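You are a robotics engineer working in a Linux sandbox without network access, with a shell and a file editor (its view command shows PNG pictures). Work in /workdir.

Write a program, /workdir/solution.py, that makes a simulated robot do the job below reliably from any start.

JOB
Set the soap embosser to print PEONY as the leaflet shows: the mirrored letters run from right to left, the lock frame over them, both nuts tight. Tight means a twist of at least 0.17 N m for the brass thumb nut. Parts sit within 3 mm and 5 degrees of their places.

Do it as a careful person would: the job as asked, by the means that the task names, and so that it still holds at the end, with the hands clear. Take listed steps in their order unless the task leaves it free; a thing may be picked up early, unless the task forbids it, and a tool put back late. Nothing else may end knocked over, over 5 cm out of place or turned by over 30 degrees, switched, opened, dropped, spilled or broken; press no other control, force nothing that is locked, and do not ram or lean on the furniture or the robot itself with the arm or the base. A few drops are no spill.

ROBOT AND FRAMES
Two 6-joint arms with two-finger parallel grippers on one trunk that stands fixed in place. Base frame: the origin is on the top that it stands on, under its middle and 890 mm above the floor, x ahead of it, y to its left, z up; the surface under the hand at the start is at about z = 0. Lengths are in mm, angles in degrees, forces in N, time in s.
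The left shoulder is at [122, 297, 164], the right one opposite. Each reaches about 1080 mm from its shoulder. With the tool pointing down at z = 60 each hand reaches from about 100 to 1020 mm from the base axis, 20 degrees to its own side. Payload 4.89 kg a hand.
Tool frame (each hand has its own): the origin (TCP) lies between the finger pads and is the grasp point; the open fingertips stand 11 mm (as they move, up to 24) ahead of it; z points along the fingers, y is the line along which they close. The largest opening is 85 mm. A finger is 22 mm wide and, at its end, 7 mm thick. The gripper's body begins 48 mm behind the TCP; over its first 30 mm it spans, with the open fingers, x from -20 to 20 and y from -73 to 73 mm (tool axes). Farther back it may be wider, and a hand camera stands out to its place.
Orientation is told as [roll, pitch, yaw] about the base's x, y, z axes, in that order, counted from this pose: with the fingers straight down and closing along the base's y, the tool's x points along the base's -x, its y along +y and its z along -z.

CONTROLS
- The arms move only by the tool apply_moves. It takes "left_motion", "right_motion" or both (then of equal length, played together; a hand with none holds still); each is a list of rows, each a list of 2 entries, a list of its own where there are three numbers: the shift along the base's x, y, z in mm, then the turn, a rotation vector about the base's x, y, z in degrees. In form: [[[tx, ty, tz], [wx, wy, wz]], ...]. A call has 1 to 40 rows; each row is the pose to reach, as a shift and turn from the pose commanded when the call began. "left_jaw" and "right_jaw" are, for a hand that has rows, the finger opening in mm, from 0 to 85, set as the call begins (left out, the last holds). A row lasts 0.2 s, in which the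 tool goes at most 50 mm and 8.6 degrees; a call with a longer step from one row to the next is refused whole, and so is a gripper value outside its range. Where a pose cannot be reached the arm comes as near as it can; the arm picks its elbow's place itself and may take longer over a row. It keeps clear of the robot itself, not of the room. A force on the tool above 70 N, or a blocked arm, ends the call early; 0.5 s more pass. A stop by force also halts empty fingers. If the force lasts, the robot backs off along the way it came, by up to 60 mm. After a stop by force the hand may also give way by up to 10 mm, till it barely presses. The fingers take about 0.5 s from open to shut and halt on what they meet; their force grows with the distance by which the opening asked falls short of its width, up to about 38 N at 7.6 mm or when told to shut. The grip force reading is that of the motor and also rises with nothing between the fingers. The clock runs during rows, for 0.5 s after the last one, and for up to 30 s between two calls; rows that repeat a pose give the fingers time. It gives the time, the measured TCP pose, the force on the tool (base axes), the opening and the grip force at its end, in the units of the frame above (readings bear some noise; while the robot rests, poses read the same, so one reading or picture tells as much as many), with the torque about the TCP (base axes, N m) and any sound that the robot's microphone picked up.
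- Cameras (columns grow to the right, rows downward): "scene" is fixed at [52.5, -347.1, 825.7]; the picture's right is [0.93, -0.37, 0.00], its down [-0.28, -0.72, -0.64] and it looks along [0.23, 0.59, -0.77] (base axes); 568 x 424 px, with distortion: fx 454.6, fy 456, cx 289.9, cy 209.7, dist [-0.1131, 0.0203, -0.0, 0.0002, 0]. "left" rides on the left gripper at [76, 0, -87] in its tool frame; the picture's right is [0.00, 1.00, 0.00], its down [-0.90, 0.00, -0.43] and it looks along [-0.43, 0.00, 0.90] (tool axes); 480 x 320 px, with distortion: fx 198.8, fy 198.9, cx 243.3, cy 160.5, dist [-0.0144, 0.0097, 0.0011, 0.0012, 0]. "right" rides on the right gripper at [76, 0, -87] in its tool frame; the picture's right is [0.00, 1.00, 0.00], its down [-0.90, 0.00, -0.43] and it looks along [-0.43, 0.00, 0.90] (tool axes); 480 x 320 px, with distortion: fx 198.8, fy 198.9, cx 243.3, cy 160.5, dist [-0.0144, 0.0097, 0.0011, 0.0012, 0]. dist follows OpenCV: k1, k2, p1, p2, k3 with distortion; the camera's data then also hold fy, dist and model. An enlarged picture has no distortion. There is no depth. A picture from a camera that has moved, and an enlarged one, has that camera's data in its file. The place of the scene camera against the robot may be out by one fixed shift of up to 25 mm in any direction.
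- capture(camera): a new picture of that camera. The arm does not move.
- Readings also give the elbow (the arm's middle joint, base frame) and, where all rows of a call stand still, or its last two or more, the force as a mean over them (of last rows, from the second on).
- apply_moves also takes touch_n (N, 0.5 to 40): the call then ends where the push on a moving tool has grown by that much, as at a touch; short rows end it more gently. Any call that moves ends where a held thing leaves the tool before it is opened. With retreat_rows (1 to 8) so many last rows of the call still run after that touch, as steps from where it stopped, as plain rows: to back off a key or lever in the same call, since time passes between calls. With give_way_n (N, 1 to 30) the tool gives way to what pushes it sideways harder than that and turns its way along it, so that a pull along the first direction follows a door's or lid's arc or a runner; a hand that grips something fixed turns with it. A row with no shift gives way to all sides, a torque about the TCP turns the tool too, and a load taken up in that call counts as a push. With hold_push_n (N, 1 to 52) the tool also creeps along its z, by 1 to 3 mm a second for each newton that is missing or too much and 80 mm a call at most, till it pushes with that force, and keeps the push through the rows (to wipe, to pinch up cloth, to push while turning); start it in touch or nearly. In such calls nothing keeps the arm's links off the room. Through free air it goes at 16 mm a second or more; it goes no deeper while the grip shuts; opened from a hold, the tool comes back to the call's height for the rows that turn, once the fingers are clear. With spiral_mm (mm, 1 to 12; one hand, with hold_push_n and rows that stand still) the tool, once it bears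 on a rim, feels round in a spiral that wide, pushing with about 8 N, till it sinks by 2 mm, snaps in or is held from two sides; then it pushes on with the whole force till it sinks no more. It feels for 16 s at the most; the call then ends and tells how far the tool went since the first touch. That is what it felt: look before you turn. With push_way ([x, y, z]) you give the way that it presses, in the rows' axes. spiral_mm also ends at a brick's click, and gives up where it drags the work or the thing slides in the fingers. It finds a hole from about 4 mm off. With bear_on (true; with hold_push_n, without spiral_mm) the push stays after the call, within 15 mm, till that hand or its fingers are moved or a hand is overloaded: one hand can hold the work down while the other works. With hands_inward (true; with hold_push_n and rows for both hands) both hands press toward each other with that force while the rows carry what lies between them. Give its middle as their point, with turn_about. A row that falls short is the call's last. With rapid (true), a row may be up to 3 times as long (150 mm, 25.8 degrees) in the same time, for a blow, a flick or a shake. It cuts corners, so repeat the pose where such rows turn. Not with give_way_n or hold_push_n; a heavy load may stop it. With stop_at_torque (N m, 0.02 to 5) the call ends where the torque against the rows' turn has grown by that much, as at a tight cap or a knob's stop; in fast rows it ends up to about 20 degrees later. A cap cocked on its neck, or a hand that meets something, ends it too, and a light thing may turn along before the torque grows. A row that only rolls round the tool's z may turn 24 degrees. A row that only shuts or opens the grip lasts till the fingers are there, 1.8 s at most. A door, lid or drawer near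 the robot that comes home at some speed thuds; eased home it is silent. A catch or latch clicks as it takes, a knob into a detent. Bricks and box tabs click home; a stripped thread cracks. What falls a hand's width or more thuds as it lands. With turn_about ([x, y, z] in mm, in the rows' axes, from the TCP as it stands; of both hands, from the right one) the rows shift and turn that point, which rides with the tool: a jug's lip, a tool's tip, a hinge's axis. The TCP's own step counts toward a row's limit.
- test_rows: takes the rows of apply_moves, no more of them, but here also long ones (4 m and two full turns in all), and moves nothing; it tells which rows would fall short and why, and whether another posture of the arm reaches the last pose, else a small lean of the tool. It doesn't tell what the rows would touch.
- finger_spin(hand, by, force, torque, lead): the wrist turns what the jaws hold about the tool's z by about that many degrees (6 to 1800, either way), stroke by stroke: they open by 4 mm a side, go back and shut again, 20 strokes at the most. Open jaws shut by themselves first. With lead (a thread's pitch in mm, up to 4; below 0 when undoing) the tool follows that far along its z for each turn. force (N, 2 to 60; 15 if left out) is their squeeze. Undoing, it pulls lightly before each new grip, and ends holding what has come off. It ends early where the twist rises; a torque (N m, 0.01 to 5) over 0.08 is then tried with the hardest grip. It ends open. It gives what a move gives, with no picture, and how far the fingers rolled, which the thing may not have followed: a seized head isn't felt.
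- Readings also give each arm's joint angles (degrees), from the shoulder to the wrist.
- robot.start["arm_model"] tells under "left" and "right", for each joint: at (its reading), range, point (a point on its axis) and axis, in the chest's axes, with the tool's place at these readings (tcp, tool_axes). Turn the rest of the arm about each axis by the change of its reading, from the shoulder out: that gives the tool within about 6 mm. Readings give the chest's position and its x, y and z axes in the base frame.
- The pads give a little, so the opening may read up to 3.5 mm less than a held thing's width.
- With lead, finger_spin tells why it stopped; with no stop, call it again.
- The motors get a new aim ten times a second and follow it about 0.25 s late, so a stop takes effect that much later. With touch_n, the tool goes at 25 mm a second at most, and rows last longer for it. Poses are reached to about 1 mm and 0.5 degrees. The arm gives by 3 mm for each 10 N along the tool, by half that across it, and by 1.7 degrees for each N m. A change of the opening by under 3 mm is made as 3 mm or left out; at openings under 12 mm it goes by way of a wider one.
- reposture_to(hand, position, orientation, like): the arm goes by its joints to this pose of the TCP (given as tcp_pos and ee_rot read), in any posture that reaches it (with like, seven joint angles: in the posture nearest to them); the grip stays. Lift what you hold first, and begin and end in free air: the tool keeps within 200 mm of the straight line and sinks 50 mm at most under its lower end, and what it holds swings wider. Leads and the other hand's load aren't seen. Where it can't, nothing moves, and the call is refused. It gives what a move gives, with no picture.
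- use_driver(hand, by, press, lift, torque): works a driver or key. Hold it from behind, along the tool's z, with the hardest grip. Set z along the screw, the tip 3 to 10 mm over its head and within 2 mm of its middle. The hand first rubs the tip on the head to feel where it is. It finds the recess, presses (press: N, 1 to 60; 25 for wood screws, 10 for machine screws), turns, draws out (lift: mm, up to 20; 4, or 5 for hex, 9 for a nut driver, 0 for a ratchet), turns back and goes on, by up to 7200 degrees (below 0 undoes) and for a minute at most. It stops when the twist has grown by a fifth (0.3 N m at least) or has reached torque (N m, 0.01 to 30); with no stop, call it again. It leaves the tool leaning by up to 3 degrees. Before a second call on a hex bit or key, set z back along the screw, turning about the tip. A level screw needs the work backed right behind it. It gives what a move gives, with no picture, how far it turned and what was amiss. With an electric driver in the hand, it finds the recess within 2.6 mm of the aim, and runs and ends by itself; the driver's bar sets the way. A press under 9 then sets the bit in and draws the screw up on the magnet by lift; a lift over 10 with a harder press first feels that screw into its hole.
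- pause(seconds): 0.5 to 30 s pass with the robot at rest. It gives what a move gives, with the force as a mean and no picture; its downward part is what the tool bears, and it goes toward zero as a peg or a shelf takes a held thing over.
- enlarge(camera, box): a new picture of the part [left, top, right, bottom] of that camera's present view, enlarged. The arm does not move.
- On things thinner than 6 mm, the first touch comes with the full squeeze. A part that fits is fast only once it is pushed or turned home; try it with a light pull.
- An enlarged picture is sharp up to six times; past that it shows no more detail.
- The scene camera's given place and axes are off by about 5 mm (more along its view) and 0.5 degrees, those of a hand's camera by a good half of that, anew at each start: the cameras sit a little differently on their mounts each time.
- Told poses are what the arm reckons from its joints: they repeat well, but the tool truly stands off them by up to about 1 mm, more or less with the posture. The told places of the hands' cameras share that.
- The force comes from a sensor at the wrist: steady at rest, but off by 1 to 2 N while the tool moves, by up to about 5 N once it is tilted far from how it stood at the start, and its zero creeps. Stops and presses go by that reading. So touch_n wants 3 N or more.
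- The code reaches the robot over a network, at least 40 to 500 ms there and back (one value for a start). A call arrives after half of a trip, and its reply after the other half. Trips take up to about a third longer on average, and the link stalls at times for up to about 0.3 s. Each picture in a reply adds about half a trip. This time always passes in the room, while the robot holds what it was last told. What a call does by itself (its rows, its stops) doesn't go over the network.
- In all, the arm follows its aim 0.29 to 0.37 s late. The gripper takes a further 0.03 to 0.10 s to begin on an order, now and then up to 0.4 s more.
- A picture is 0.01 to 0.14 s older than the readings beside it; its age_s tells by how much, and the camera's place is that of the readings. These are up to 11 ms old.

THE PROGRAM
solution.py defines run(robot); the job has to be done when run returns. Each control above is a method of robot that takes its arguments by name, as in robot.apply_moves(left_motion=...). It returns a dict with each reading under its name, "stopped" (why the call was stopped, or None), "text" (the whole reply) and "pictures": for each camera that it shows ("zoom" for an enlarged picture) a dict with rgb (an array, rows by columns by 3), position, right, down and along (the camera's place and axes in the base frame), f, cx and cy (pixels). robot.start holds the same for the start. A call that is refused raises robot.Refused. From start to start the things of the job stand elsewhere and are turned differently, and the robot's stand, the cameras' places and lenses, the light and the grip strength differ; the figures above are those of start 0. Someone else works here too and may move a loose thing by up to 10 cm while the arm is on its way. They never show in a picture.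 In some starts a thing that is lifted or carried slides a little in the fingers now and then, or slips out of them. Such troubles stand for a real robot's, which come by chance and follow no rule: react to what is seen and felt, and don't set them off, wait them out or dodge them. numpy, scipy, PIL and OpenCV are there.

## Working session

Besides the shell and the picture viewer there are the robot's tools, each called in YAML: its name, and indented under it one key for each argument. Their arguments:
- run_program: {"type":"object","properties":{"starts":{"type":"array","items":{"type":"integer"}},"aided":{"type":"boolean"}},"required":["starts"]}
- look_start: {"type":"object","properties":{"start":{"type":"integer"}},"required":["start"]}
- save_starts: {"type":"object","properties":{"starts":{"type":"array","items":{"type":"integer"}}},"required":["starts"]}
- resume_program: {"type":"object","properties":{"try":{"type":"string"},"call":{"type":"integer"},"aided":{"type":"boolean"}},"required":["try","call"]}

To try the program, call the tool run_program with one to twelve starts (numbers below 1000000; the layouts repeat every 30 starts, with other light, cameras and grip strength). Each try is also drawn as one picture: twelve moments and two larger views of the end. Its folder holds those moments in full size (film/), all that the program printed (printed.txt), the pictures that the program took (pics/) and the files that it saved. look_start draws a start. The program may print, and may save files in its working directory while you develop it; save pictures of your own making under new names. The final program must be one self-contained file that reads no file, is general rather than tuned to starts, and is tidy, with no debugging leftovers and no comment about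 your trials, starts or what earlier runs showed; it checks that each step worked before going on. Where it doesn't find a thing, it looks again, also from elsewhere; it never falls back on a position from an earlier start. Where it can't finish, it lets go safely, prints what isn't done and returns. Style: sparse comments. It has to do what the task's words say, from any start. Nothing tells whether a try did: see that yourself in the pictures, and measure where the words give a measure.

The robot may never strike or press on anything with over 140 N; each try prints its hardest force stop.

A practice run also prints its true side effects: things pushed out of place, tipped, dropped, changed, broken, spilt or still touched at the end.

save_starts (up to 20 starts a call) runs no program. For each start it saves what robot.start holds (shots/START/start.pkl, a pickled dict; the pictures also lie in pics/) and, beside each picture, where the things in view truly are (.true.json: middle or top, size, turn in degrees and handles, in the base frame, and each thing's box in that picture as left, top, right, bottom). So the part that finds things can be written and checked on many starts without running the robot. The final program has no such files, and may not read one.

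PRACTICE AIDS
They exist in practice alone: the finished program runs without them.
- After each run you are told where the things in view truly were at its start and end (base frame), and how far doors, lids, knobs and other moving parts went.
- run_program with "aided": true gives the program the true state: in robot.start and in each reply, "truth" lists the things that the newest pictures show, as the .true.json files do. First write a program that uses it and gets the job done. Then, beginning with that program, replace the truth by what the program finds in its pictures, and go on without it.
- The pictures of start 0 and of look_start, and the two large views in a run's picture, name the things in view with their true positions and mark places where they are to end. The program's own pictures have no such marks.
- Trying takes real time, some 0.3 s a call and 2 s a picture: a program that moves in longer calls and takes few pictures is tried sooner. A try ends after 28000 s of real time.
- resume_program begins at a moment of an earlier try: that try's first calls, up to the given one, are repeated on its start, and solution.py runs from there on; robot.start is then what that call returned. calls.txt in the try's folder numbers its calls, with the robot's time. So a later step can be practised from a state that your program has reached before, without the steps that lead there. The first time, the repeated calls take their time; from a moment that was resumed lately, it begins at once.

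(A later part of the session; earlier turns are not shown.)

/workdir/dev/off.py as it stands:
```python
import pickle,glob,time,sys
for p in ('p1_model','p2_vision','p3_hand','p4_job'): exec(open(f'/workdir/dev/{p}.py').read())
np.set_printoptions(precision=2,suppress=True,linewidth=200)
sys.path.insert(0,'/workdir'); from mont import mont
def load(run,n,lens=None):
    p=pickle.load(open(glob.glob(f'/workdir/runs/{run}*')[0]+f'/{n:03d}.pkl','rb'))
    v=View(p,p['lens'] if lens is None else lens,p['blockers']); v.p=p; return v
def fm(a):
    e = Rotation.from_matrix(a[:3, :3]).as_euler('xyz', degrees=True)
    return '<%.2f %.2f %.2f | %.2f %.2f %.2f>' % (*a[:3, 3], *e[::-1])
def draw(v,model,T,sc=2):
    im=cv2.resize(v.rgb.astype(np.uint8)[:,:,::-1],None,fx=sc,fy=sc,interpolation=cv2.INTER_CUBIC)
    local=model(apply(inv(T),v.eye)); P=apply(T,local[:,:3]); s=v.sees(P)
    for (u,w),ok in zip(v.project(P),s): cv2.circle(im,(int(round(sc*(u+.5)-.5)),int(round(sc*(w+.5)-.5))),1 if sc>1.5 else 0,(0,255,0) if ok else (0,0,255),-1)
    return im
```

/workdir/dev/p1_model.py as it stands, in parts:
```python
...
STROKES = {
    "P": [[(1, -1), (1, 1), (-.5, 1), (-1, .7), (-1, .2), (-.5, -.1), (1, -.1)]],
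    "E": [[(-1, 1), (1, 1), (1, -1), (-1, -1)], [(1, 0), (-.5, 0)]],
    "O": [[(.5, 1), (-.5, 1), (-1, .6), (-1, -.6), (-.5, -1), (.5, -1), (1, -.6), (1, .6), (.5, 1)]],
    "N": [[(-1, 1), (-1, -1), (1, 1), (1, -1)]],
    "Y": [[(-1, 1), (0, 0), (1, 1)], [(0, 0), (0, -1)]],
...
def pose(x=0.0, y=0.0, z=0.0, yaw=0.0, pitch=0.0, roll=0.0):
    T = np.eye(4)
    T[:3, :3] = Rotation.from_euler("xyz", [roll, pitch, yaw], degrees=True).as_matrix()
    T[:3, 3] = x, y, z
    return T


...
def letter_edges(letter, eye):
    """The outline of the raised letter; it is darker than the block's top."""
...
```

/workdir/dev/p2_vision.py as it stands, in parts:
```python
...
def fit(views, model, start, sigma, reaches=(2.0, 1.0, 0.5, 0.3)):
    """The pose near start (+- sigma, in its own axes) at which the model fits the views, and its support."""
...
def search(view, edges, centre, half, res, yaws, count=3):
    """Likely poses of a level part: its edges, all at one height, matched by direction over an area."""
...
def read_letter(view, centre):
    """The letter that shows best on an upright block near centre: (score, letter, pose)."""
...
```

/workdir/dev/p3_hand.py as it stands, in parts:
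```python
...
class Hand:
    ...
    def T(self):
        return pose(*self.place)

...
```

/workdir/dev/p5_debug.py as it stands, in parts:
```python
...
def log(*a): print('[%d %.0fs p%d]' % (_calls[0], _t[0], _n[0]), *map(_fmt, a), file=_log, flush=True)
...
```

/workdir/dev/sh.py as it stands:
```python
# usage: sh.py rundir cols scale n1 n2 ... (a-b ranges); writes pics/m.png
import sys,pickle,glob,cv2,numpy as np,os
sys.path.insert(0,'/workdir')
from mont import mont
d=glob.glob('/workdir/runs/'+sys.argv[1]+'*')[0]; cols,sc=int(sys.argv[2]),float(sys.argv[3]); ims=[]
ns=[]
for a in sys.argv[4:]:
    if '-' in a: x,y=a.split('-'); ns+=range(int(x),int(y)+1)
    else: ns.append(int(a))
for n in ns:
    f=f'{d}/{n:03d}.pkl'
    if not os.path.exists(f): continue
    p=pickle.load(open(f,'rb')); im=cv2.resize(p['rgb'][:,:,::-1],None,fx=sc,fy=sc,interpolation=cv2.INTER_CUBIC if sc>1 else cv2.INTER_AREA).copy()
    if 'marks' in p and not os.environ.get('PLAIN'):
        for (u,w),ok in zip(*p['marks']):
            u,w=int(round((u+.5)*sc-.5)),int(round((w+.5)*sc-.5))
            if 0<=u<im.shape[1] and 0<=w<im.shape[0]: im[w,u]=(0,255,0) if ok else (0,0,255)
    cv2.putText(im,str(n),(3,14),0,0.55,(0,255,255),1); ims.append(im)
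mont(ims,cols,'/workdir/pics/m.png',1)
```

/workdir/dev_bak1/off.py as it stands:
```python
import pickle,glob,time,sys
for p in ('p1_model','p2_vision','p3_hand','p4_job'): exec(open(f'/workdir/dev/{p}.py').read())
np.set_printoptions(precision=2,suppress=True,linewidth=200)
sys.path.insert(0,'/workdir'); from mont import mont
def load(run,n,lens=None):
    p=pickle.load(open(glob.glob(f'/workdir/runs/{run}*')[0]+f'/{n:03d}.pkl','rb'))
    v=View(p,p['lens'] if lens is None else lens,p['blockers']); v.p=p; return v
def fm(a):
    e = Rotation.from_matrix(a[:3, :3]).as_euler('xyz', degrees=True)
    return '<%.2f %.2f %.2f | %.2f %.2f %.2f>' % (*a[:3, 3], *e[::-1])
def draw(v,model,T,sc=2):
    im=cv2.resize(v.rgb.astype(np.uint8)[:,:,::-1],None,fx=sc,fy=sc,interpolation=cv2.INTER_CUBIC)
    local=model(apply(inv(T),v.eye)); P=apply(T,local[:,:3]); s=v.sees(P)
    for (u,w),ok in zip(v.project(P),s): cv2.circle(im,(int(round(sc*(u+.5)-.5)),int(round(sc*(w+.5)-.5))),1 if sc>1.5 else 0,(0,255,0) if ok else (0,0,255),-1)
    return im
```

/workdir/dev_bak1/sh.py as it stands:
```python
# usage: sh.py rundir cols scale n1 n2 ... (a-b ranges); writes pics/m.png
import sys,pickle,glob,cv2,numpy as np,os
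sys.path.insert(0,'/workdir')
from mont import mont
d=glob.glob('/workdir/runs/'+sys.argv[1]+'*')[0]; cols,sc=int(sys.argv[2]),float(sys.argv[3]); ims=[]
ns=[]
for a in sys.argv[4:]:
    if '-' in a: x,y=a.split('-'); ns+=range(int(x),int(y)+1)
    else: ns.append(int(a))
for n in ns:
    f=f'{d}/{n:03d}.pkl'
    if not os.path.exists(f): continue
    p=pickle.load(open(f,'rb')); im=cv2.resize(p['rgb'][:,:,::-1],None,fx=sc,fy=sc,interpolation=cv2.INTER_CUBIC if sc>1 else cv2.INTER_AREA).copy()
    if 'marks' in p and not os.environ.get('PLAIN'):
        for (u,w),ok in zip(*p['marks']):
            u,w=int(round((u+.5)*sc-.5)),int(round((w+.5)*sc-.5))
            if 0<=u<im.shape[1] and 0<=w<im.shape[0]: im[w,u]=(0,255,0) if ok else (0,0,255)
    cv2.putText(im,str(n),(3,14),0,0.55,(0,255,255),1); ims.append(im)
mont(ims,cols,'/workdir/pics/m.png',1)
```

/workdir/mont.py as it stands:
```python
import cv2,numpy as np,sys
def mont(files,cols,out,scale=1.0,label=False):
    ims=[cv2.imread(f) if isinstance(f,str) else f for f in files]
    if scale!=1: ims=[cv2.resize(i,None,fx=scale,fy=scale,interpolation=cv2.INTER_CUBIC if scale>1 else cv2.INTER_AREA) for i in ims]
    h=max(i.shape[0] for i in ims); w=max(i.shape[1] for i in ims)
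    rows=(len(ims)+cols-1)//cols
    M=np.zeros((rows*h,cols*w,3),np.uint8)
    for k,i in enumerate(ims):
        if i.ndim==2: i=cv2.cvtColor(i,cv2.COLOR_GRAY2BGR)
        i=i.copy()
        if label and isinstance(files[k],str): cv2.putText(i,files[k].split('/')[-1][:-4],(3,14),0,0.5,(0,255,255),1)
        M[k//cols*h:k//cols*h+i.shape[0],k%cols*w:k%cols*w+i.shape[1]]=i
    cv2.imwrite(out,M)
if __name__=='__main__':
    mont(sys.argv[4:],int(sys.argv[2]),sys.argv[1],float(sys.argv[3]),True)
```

resume_program:
  try: "025_start1"
  call: 28
  aided: true

```text
start 1: the program ran to its end; ended at 485 s after 193 calls; force stops 0; side effects: none; picture: runs/026_start1/film.png
truly, at the start (base frame, mm): embosser base middle [267.0, -62.0, 18.0], turned 23.0 degrees; letter p block middle [357.0, 175.0, 21.0], turned -86.0 degrees; letter e block middle [298.0, 268.0, 21.0], turned 49.0 degrees; letter o block middle [278.0, 166.0, 21.0], turned -86.0 degrees; letter n block middle [342.0, 318.0, 21.0], turned -81.0 degrees; letter y block middle [352.0, 222.0, 21.0], turned -82.0 degrees; lock frame middle [343.0, -314.0, 19.0], turned -95.0 degrees; brass thumb nut middle [257.0, -266.0, 16.0], turned -95.0 degrees; brass thumb nut middle [294.0, -310.0, 16.0], turned -107.0 degrees; soap embosser leaflet middle [582.0, 94.0, 133.0], turned -97.0 degrees; soap loaf middle [608.0, -304.0, 49.0], turned 14.0 degrees; soap loaf middle [579.0, -211.0, 49.0], turned 14.0 degrees; scrap tub middle [650.0, -540.0, 40.0], turned -87.0 degrees; lock frame board middle [303.0, -311.0, 8.0], turned -95.0 degrees; letter t block middle [347.0, 270.0, 21.0], turned -88.0 degrees; soap box flap middle [554.0, -698.0, 117.0], turned to 135.0 degrees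 (shut 0.0, open 135.0)
truly, at the end (base frame, mm): embosser base middle [267.0, -62.0, 18.0], turned 23.0 degrees; letter p block middle [190.0, 198.0, 13.0], turned 90.0 degrees; letter e block middle [248.0, 260.0, 21.0], turned 51.0 degrees; letter o block middle [337.0, 176.0, 15.0], turned -114.0 degrees; letter n block middle [236.0, -75.0, 27.0], turned -158.0 degrees; letter y block middle [352.0, 222.0, 21.0], turned -82.0 degrees; lock frame middle [344.0, -319.0, 19.0], turned -95.0 degrees; brass thumb nut middle [209.0, 97.0, 8.0], turned -165.0 degrees; brass thumb nut middle [318.0, -153.0, 13.0], turned -179.0 degrees; letter l block middle [273.0, 214.0, 21.0], turned -82.0 degrees; letter board middle [310.0, 242.0, 4.0], turned -84.0 degrees; letter m block middle [263.0, 310.0, 21.0], turned -81.0 degrees; letter t block middle [347.0, 270.0, 21.0], turned -88.0 degrees; soap embosser leaflet middle [582.0, 94.0, 133.0], turned -97.0 degrees; wire drying rack middle [254.0, 506.0, 11.0], turned -89.0 degrees; lock frame board middle [303.0, -311.0, 8.0], turned -95.0 degrees
truly, parts that move: soap box flap turns from 0 (shut) to 135 (open) degrees: 135 at the start, 135 to 135 on the way, 135 at the end
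[ WARN:0@95.797] global loadsave.cpp:1063 imwrite_ Unsupported depth image for selected encoder is fallbacked to CV_8U.
```

```bash
cd /workdir; grep -v "truth in\|at grasp\|] held\|sight_base" runs/026*/log.txt | cut -c1-190 | head -120
```

```text
[0 0s p0] ===== a
[3 72s p2] identify letter P 0 <358.15 175.06 7.99 | -85.47 0.00 0.00> 0.82
[3 72s p2] identify letter P 1 <359.93 172.15 -1.32 | -85.72 -8.93 4.41> 0.26
[3 72s p2] identify letter P 2 <356.91 175.22 7.98 | 4.95 -0.00 -0.00> 0.81
[3 72s p2] identify letter P 3 <360.00 173.71 -8.96 | -85.16 0.02 4.46> 0.63
[3 72s p2]    TRUTH letter p block [357.0, 175.0, 21.0] -86.00 0
[4 72s p3] spots 0.08 <210.00 72.40 8.00 | 90.00 0.00 0.00> 0.09 <278.00 62.40 8.00 | 90.00 0.00 0.00> 0.13 <336.00 58.40 8.00 | 90.00 0.00 0.00> 0.14 <236.00 106.40 8.00 | -90.00 0.00 0.00>
[4 72s p3] grip left 3.73 <357.34 185.26 41.92 | -85.47 -25.00 0.00> <236.00 86.61 34.00 | -90.00 60.00 0.00>
[6 83s p4] hover <358.35 174.69 8.02 | -85.52 0.00 0.00> 0.97
[14 101s p4] set down <235.68 119.79 8.50 | -90.38 84.90 -0.56> 18.70
[16 106s p4] TIPPED
[19 111s p6] identify letter P 0 <235.05 101.12 8.11 | 90.98 6.01 15.85> 0.18
[19 111s p6] identify letter P 1 <240.48 105.96 8.00 | 92.06 0.00 -0.00> 0.83
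[19 111s p6] identify letter P 2 <243.17 103.68 -5.74 | 83.25 7.24 -49.43> 0.71
[19 111s p6] identify letter P 3 <251.18 105.46 42.85 | 91.71 1.99 5.14> 0.30
[20 111s p7] spots 0.10 <370.00 175.90 8.00 | -90.00 0.00 0.00> 0.11 <190.00 199.90 8.00 | -90.00 0.00 0.00> 0.11 <212.00 1.90 8.00 | 90.00 0.00 0.00> 0.12 <328.00 73.90 8.00 | 90.00 0.00 0.
[20 111s p7] grip left 2.55 <241.03 90.75 35.43 | 92.06 -25.00 -0.00> <190.00 180.71 38.96 | -90.00 60.00 0.00>
[22 122s p8] hover <236.90 106.99 -0.09 | 92.80 0.00 0.00> 0.86
[24 123s p9] hover <237.02 106.97 -0.04 | 91.64 0.00 -0.00> 0.89
[32 147s p9] set down <189.87 206.76 13.48 | -92.52 84.99 -2.87> 19.10
[38 158s p11] identify letter P 0 <340.85 330.77 -0.00 | -83.11 0.00 0.00> 0.16
[38 158s p11] identify letter P 1 <343.74 326.39 -2.89 | -89.24 -17.81 11.77> 0.53
[38 158s p11] identify letter P 2 <344.48 312.58 8.00 | -173.75 -0.00 -0.00> 0.45
[38 158s p11] identify letter P 3 <341.23 329.60 3.72 | -79.72 3.99 -8.06> 0.26
[39 158s p12] identify letter P 0 <340.62 331.28 -0.01 | 100.25 -0.00 -0.00> 0.13
[39 158s p12] identify letter P 1 <340.86 324.45 -0.01 | 15.44 -0.00 -0.00> 0.50
[39 158s p12] identify letter P 2 <340.74 317.67 7.98 | 7.07 -0.00 0.00> 0.69
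[39 158s p12] identify letter P 3 <342.21 326.03 7.99 | 96.55 0.00 -0.00> 0.30
[40 158s p13] identify letter P 0 <341.90 318.35 7.94 | -80.79 -0.00 0.00> 0.70
[40 158s p13] identify letter P 1 <342.08 330.85 0.02 | 96.64 -0.00 0.00> 0.49
[40 158s p13] identify letter P 2 <339.59 312.85 20.01 | 4.53 -0.00 -0.00> 0.61
[40 158s p13] identify letter P 3 <343.34 325.18 -9.05 | -82.27 6.20 5.73> 0.51
[40 158s p13] grip left 0.24 <341.42 321.31 42.14 | -80.79 -0.00 0.00> <239.65 -73.47 48.20 | -156.95 0.00 0.00>
[42 175s p14] hover <343.59 317.81 8.01 | -80.54 0.00 0.00> 0.77
[49 187s p15] check_hold 18.70 <1.39 0.20 -33.68 | 0.15 0.09 -0.00> 0.28 slid <1.08 -0.32 -35.27 | -0.37 0.47 -0.74> 0.25
[49 187s p15] SLID
[49 187s p15] LOOSE <-4.99 -2.47 -25.16 | 1.36 -2.38 -3.83> 0.40
[53 206s p16] spiral <-6.37 -2.98 9.61 | 0.11 -0.25 -0.58> [0.1, 0.2, 1.0] stopped in row 3 (left hand): it sank and bears again, or is held from two sides; the commanded pose is now the mea
[58 210s p18] gauge letter P <0.30 -0.21 -0.07 | -0.40 0.08 -0.03> 0.65
[58 210s p18] ===== b
[62 219s p20] identify letter E 0 <298.33 268.02 7.97 | 48.78 -0.00 -0.00> 0.95
[62 219s p20] identify letter E 1 <302.26 270.72 20.00 | -34.60 -0.00 0.00> 0.34
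[62 219s p20] identify letter E 2 <299.84 266.71 8.00 | 139.35 -0.00 -0.00> 0.77
[62 219s p20] identify letter E 3 <302.45 264.99 2.49 | 49.07 -2.70 -5.66> 0.64
[62 219s p20]    TRUTH letter e block [298.0, 268.0, 21.0] 49.00 0
[63 219s p21] spots 0.08 <334.00 176.80 8.00 | -90.00 0.00 0.00> 0.09 <278.00 64.80 8.00 | 90.00 0.00 0.00> 0.09 <334.00 60.80 8.00 | 90.00 0.00 0.00> 0.09 <334.00 62.80 8.00 | 90.00 0.00 0.
[63 219s p21] grip left 2.26 <307.53 259.95 43.93 | 138.78 -25.00 -0.00> <334.00 155.17 36.18 | -90.00 60.00 0.00>
[65 231s p22] hover <298.34 268.00 8.00 | 138.78 0.00 0.00> 0.00
[65 231s p22] TROUBLE it is not where it was
[65 231s p22]  in wrap_
    try: f()
         ~^^
  File "solution.py", line 1299, in b
    def b(): tip(E,pose(yaw=90),13.5,-2,14,LETTER_TOP); j.place(E)
             ~~~^^^^^^^^^^^^^^^^^^^^^^^^^^^^^^^^^^^^^^
  File "solution.py", line 1289, in tip
    a=Awkward(f.model, R, top, width, gx, tips, (0,180) if f is part else (0,)); a.T=f.T@inv(R); j.shift(a); log('TIPPED')
                                                                                                 ~~~~~~~^^^
  File "solution.py", line 1005, in shift
    self.pick(part, hand, grip)
    ~~~~~~~~~^^^^^^^^^^^^^^^^^^
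  File "solution.py", line 953, in pick
    raise Trouble("it is not where it was")
<run_path>.Trouble: it is not where it was

[66 232s p22] ===== c
[70 240s p24] identify letter O 0 <278.51 166.36 7.96 | 94.99 -0.00 -0.00> 0.90
[70 240s p24] identify letter O 1 <277.66 164.54 0.00 | 103.11 -0.00 -0.00> 0.27
[70 240s p24] identify letter O 2 <275.42 165.28 0.02 | 4.64 0.00 0.00> 0.71
[70 240s p24] identify letter O 3 <282.23 166.93 7.95 | 94.27 0.00 -0.00> 0.68
[70 240s p24]    TRUTH letter o block [278.0, 166.0, 21.0] -86.00 0
[71 240s p25] spots 0.08 <336.00 176.60 8.00 | -90.00 0.00 0.00> 0.09 <278.00 64.60 8.00 | 90.00 0.00 0.00> 0.09 <336.00 58.60 8.00 | 90.00 0.00 0.00> 0.10 <346.00 182.60 8.00 | 90.00 0.00 0
[71 240s p25] grip left 1.97 <279.40 156.18 41.89 | 94.99 -25.00 -0.00> <336.00 156.81 34.00 | -90.00 60.00 0.00>
[73 250s p26] hover <278.55 166.51 8.03 | 94.43 0.00 -0.00> 0.98
[81 274s p26] set down <336.45 190.19 15.85 | -90.69 85.10 -0.58> 18.70
[83 280s p26] TIPPED
[86 284s p28] identify letter O 0 <336.88 176.58 20.00 | 91.67 0.00 0.00> 0.15
[86 284s p28] identify letter O 1 <337.08 177.09 7.97 | 89.92 -0.00 0.00> 0.93
[86 284s p28] identify letter O 2 <340.50 174.84 19.91 | 87.72 11.05 -16.34> 0.56
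[86 284s p28] identify letter O 3 <338.26 170.76 6.65 | 89.08 13.94 -13.69> 0.31
[87 284s p29] identify letter O 0 <335.16 188.93 -17.34 | -98.88 76.47 -10.69> 0.32
[87 284s p29] identify letter O 1 <337.05 176.90 7.97 | 90.39 -0.00 -0.00> 0.81
[87 284s p29] identify letter O 2 <341.38 179.06 4.36 | -85.14 5.90 21.70> 0.32
[87 284s p29] identify letter O 3 <338.16 170.73 6.74 | -91.24 -13.84 13.51> 0.31
[88 284s p30] identify letter O 0 <345.09 266.92 19.99 | 2.11 -0.00 0.00> 0.27
[88 284s p30] identify letter O 1 <347.81 257.79 -0.01 | 92.69 -0.00 0.00> 0.43
[88 284s p30] identify letter O 2 <345.81 270.35 7.99 | -1.24 -0.00 0.00> 0.57
[88 284s p30] identify letter O 3 <345.26 269.59 20.01 | -1.21 -0.00 0.00> 0.43
[89 284s p31] identify letter O 0 <243.17 254.79 -2.78 | 142.69 4.46 10.70> 0.26
[89 284s p31] identify letter O 1 <244.15 260.43 0.01 | 141.04 0.00 -0.00> 0.25
[89 284s p31] identify letter O 2 <249.17 258.51 7.99 | 140.97 0.00 -0.00> 0.84
[89 284s p31] identify letter O 3 <248.31 259.19 0.06 | 51.28 -0.00 -0.00> 0.93
[90 284s p32] identify letter O 0 <349.82 233.34 3.55 | 8.64 0.11 17.31> 0.16
[90 284s p32] identify letter O 1 <356.30 230.39 -32.80 | 8.83 0.79 5.83> 0.32
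[90 284s p32] identify letter O 2 <354.18 223.35 8.01 | -170.03 0.00 0.00> 0.69
[90 284s p32] identify letter O 3 <350.99 217.60 24.36 | 7.90 -1.62 9.25> 0.28
[91 284s p33] identify letter O 0 <241.94 255.79 3.74 | -37.61 5.05 -9.83> 0.18
[91 284s p33] identify letter O 1 <247.00 262.98 -0.00 | -39.01 -0.00 -0.00> 0.28
[91 284s p33] identify letter O 2 <246.39 260.73 8.00 | -38.71 0.00 0.00> 0.91
[91 284s p33] identify letter O 3 <249.46 258.28 0.03 | -128.78 0.00 0.00> 0.75
[91 284s p33]    TRUTH letter o block [337.0, 176.0, 15.0] -114.00 90
[92 284s p34] spots 0.06 <276.00 46.20 8.00 | 90.00 0.00 0.00> 0.06 <274.00 170.20 8.00 | -90.00 0.00 0.00> 0.09 <336.00 312.20 8.00 | 90.00 0.00 0.00> 0.11 <274.00 176.20 8.00 | 90.00 0.00 
[92 284s p34] grip left 1.40 <238.75 244.95 27.20 | 51.22 -25.00 -0.00> <274.00 151.45 40.81 | -90.00 60.00 0.00>
[94 312s p35] hover <248.14 254.23 8.05 | 44.26 -0.00 -0.00> 0.32
[94 312s p35] TROUBLE it is not where it was
[94 312s p35] , line 1300, in c
    def c(): tip(O,pose(),19,0,12,LETTER_TOP); tip(O,pose(yaw=180),26,-7,5.5,13.7); j.place(O)
                                               ~~~^^^^^^^^^^^^^^^^^^^^^^^^^^^^^^^^
  File "solution.py", line 1289, in tip
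    a=Awkward(f.model, R, top, width, gx, tips, (0,180) if f is part else (0,)); a.T=f.T@inv(R); j.shift(a); log('TIPPED')
                                                                                                 ~~~~~~~^^^
  File "solution.py", line 1005, in shift
    self.pick(part, hand, grip)
    ~~~~~~~~~^^^^^^^^^^^^^^^^^^
  File "solution.py", line 953, in pick
    raise Trouble("it is not where it was")
<run_path>.Trouble: it is not where it was

[95 314s p35] ===== d
[100 326s p37] identify nut at the P end 0 <295.79 -309.00 8.01 | -0.00 0.00 0.00> 0.96
```

```bash
cd /workdir && grep -v "truth in\|at grasp\|] held\|sight_base" runs/026*/log.txt | cut -c1-170 | sed -n '121,175p'; python dev/sh.py 026 5 0.8 6 8 10 11 13 28 31 33 40-51; cp runs/026*/busy003.png pics/b.png; cat > dev/t9.py <<'E'
exec(open('/workdir/dev/off.py').read())
import re
for run in ('025_start1','025_start2','025_start4','022'):
    L=open(glob.glob(f'runs/{run}*')[0]+'/log.txt').read().split('\n'); letter=None; out=[]
    for l in L:
        m=re.search(r'find letter (\w)',l)
        if m: letter=m.group(1)
        if 'find lock' in l: break
        if (m or 'hover' in l) and float(l.split()[-1])>0.5:
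            n=int(re.search(r'p(\d+)\]',l).group(1)); v=load(run,n); T=v.p['fit']; r=read_letter(v,T[:3,3])
            s={c:max(fit([v],lambda e:letter_edges(c,e),T@pose(yaw=t),(0.3,0.3,.01,.01,.01,.5),(0.5,0.4))[1] for t in (0,180)) for c in STROKES}
            o=max((s[c],c) for c in s if c!=letter)
            out.append('%s%s read %s%.2f own %.2f other %s%.2f'%(letter,'f' if m else 'h',r[1],r[0],s[letter],o[1],o[0]))
    print(run,' | '.join(out))
for n in (6,8,28): v=load('026',n); print(n,read_letter(v,v.p['asked'][0][:3,3])[:2])
E
python dev/t9.py
```

```text
[100 326s p37] identify nut at the P end 1 <295.04 -308.42 7.97 | -0.14 -0.00 -0.00> 0.54
[100 326s p37] identify nut at the P end 2 <297.98 -311.17 20.00 | 2.38 0.00 0.00> 0.25
[100 326s p37]    TRUTH brass thumb nut [257.0, -266.0, 16.0] -95.00 0
[100 326s p37]    TRUTH brass thumb nut [294.0, -310.0, 16.0] -107.00 0
[101 326s p38] spots 0.11 <266.00 -352.00 8.00 | 90.00 0.00 0.00> 0.13 <190.00 -220.00 8.00 | 90.00 0.00 0.00> 0.13 <262.00 -358.00 8.00 | -90.00 0.00 0.00> 0.14 <320.00 
[102 334s p38] grip left 4.53 <285.63 -309.00 36.79 | -0.00 -25.00 0.00> <320.00 -172.32 33.97 | -90.00 60.00 0.00>
[104 341s p39] hover <295.48 -309.61 8.06 | -0.67 -0.00 -0.00> 0.96
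[112 361s p39] set down <319.84 -144.94 14.27 | -90.86 84.70 -0.55> 24.50
[114 368s p39] TIPPED
[117 373s p41] identify nut at the P end 0 <258.34 -266.64 7.98 | 0.00 -0.00 0.00> 0.96
[117 373s p41] identify nut at the P end 1 <256.91 -268.78 7.96 | -1.25 -0.00 0.00> 0.45
[117 373s p41] identify nut at the P end 2 <261.79 -259.72 20.00 | -0.38 -0.00 -0.00> 0.27
[117 373s p41]    TRUTH brass thumb nut [257.0, -266.0, 16.0] -95.00 0
[117 373s p41]    TRUTH brass thumb nut [318.0, -153.0, 13.0] -179.00 90
[118 373s p42] spots 0.12 <190.00 -6.10 8.00 | 90.00 0.00 0.00> 0.14 <190.00 5.90 8.00 | -90.00 0.00 0.00> 0.22 <244.00 -160.10 8.00 | -90.00 0.00 0.00> 0.25 <296.00 -292
[118 373s p42] grip left 3.00 <271.50 -266.64 37.76 | -180.00 -25.00 -0.00> <190.00 -10.42 36.63 | -90.00 60.00 0.00>
[120 384s p43] hover <257.70 -266.09 8.04 | 180.00 -0.00 -0.00> 0.96
[128 404s p43] set down <190.45 17.65 13.16 | -90.10 85.10 0.00> 24.80
[130 410s p43] TIPPED
[133 414s p45] identify nut at the P end 0 <237.58 -79.42 -0.00 | 0.00 -0.00 0.00> 0.31
[133 414s p45] identify nut at the P end 1 <237.80 -80.54 -0.01 | 0.01 -0.00 -0.00> 0.35
[133 414s p45] identify nut at the P end 2 <237.55 -79.73 0.00 | -1.97 -0.00 -0.00> 0.28
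[135 414s p47] identify nut at the P end 0 <191.38 3.73 14.09 | 89.21 1.51 14.74> 0.19
[135 414s p47] identify nut at the P end 1 <186.59 3.98 -0.00 | 89.89 0.00 0.00> 0.24
[135 414s p47] identify nut at the P end 2 <186.03 5.71 0.03 | 89.54 -0.00 -0.00> 0.72
[136 414s p48] spots 0.11 <208.00 94.00 8.00 | -90.00 0.00 0.00> 0.11 <266.00 68.00 8.00 | -90.00 0.00 0.00> 0.12 <300.00 74.00 8.00 | -90.00 0.00 0.00> 0.12 <190.00 98.0
[136 414s p48] grip left 2.81 <185.94 -5.94 29.81 | 89.54 -25.00 -0.00> <208.00 77.55 35.14 | -90.00 60.00 0.00>
[138 428s p49] hover <186.67 6.31 2.05 | 90.75 -1.28 0.17> 0.72
[146 454s p49] set down <208.03 106.74 10.06 | -87.62 85.10 2.33> 24.10
[151 464s p51] identify nut at the P end 0 <208.74 95.83 -0.02 | 0.00 -0.00 0.00> 0.96
[151 464s p51] identify nut at the P end 1 <206.44 95.63 -0.03 | 0.04 -0.00 -0.00> 0.48
[151 464s p51] identify nut at the P end 2 <219.97 96.93 20.00 | 0.08 -0.00 -0.00> 0.38
[151 464s p51] grip left 0.00 <208.74 95.83 29.01 | -50.00 -0.00 0.00> <196.39 -91.82 58.03 | -67.02 0.00 0.00>
[153 470s p52] hover <209.31 96.28 0.05 | -138.97 -0.00 0.00> 0.96
[161 482s p52] set down <210.10 96.72 -0.15 | -139.00 0.10 0.00> 24.80
025_start1 Pf read P0.94 own 0.95 other O0.42 | Ph read P0.86 own 0.94 other E0.47 | Ef read E0.92 own 0.94 other L0.86 | Eh read E0.88 own 0.88 other L0.77 | Of read O0.94 own 0.95 other L0.61 | Oh read O0.86 own 0.94 other L0.62 | Nf read N0.85 own 0.74 other M0.46 | Nf read N0.88 own 0.75 other M0.47 | Nh read N0.82 own 0.68 other M0.52 | Yf read Y0.93 own 0.86 other T0.46 | Yh read Y0.87 own 0.81 other T0.42
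025_start2 Pf read P0.95 own 0.95 other E0.44 | Ph read P0.86 own 0.94 other O0.42 | Ph read P0.86 own 0.94 other E0.42 | Ef read E0.92 own 0.94 other L0.86 | Ef read E0.87 own 0.94 other L0.83 | Eh read E0.90 own 0.95 other L0.86 | Of read O0.95 own 0.95 other L0.68 | Oh read O0.85 own 0.93 other L0.61 | Nf read N0.94 own 0.78 other M0.50 | Nh read N0.81 own 0.65 other M0.51 | Yf read Y0.93 own 0.86 other M0.37 | Yh read Y0.86 own 0.81 other T0.37
025_start4 Pf read P0.94 own 0.95 other O0.42 | Ph read P0.89 own 0.94 other O0.41 | Ef read E0.93 own 0.95 other L0.86 | Eh read E0.87 own 0.88 other L0.77 | Of read O0.94 own 0.95 other L0.68 | Oh read O0.85 own 0.93 other L0.68 | Nf read N0.91 own 0.75 other M0.44 | Nh read N0.82 own 0.66 other M0.40 | Yf read Y0.94 own 0.86 other T0.38 | Yh read Y0.86 own 0.80 other T0.37
022 Pf read P0.93 own 0.94 other E0.44 | Pf read P0.94 own 0.95 other O0.41 | Ph read P0.86 own 0.94 other E0.45 | Ef read E0.92 own 0.86 other L0.68 | Eh read E0.86 own 0.88 other L0.77 | Of read O0.92 own 0.93 other L0.75 | Oh read O0.87 own 0.93 other L0.73 | Nf read N0.89 own 0.75 other M0.50 | Nh read N0.81 own 0.67 other M0.40 | Yf read Y0.93 own 0.86 other M0.31 | Yh read Y0.87 own 0.81 other M0.35
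6 (0.621696949005127, 'L')
8 (0.6267516613006592, 'L')
28 (0.4970719814300537, 'L')
```

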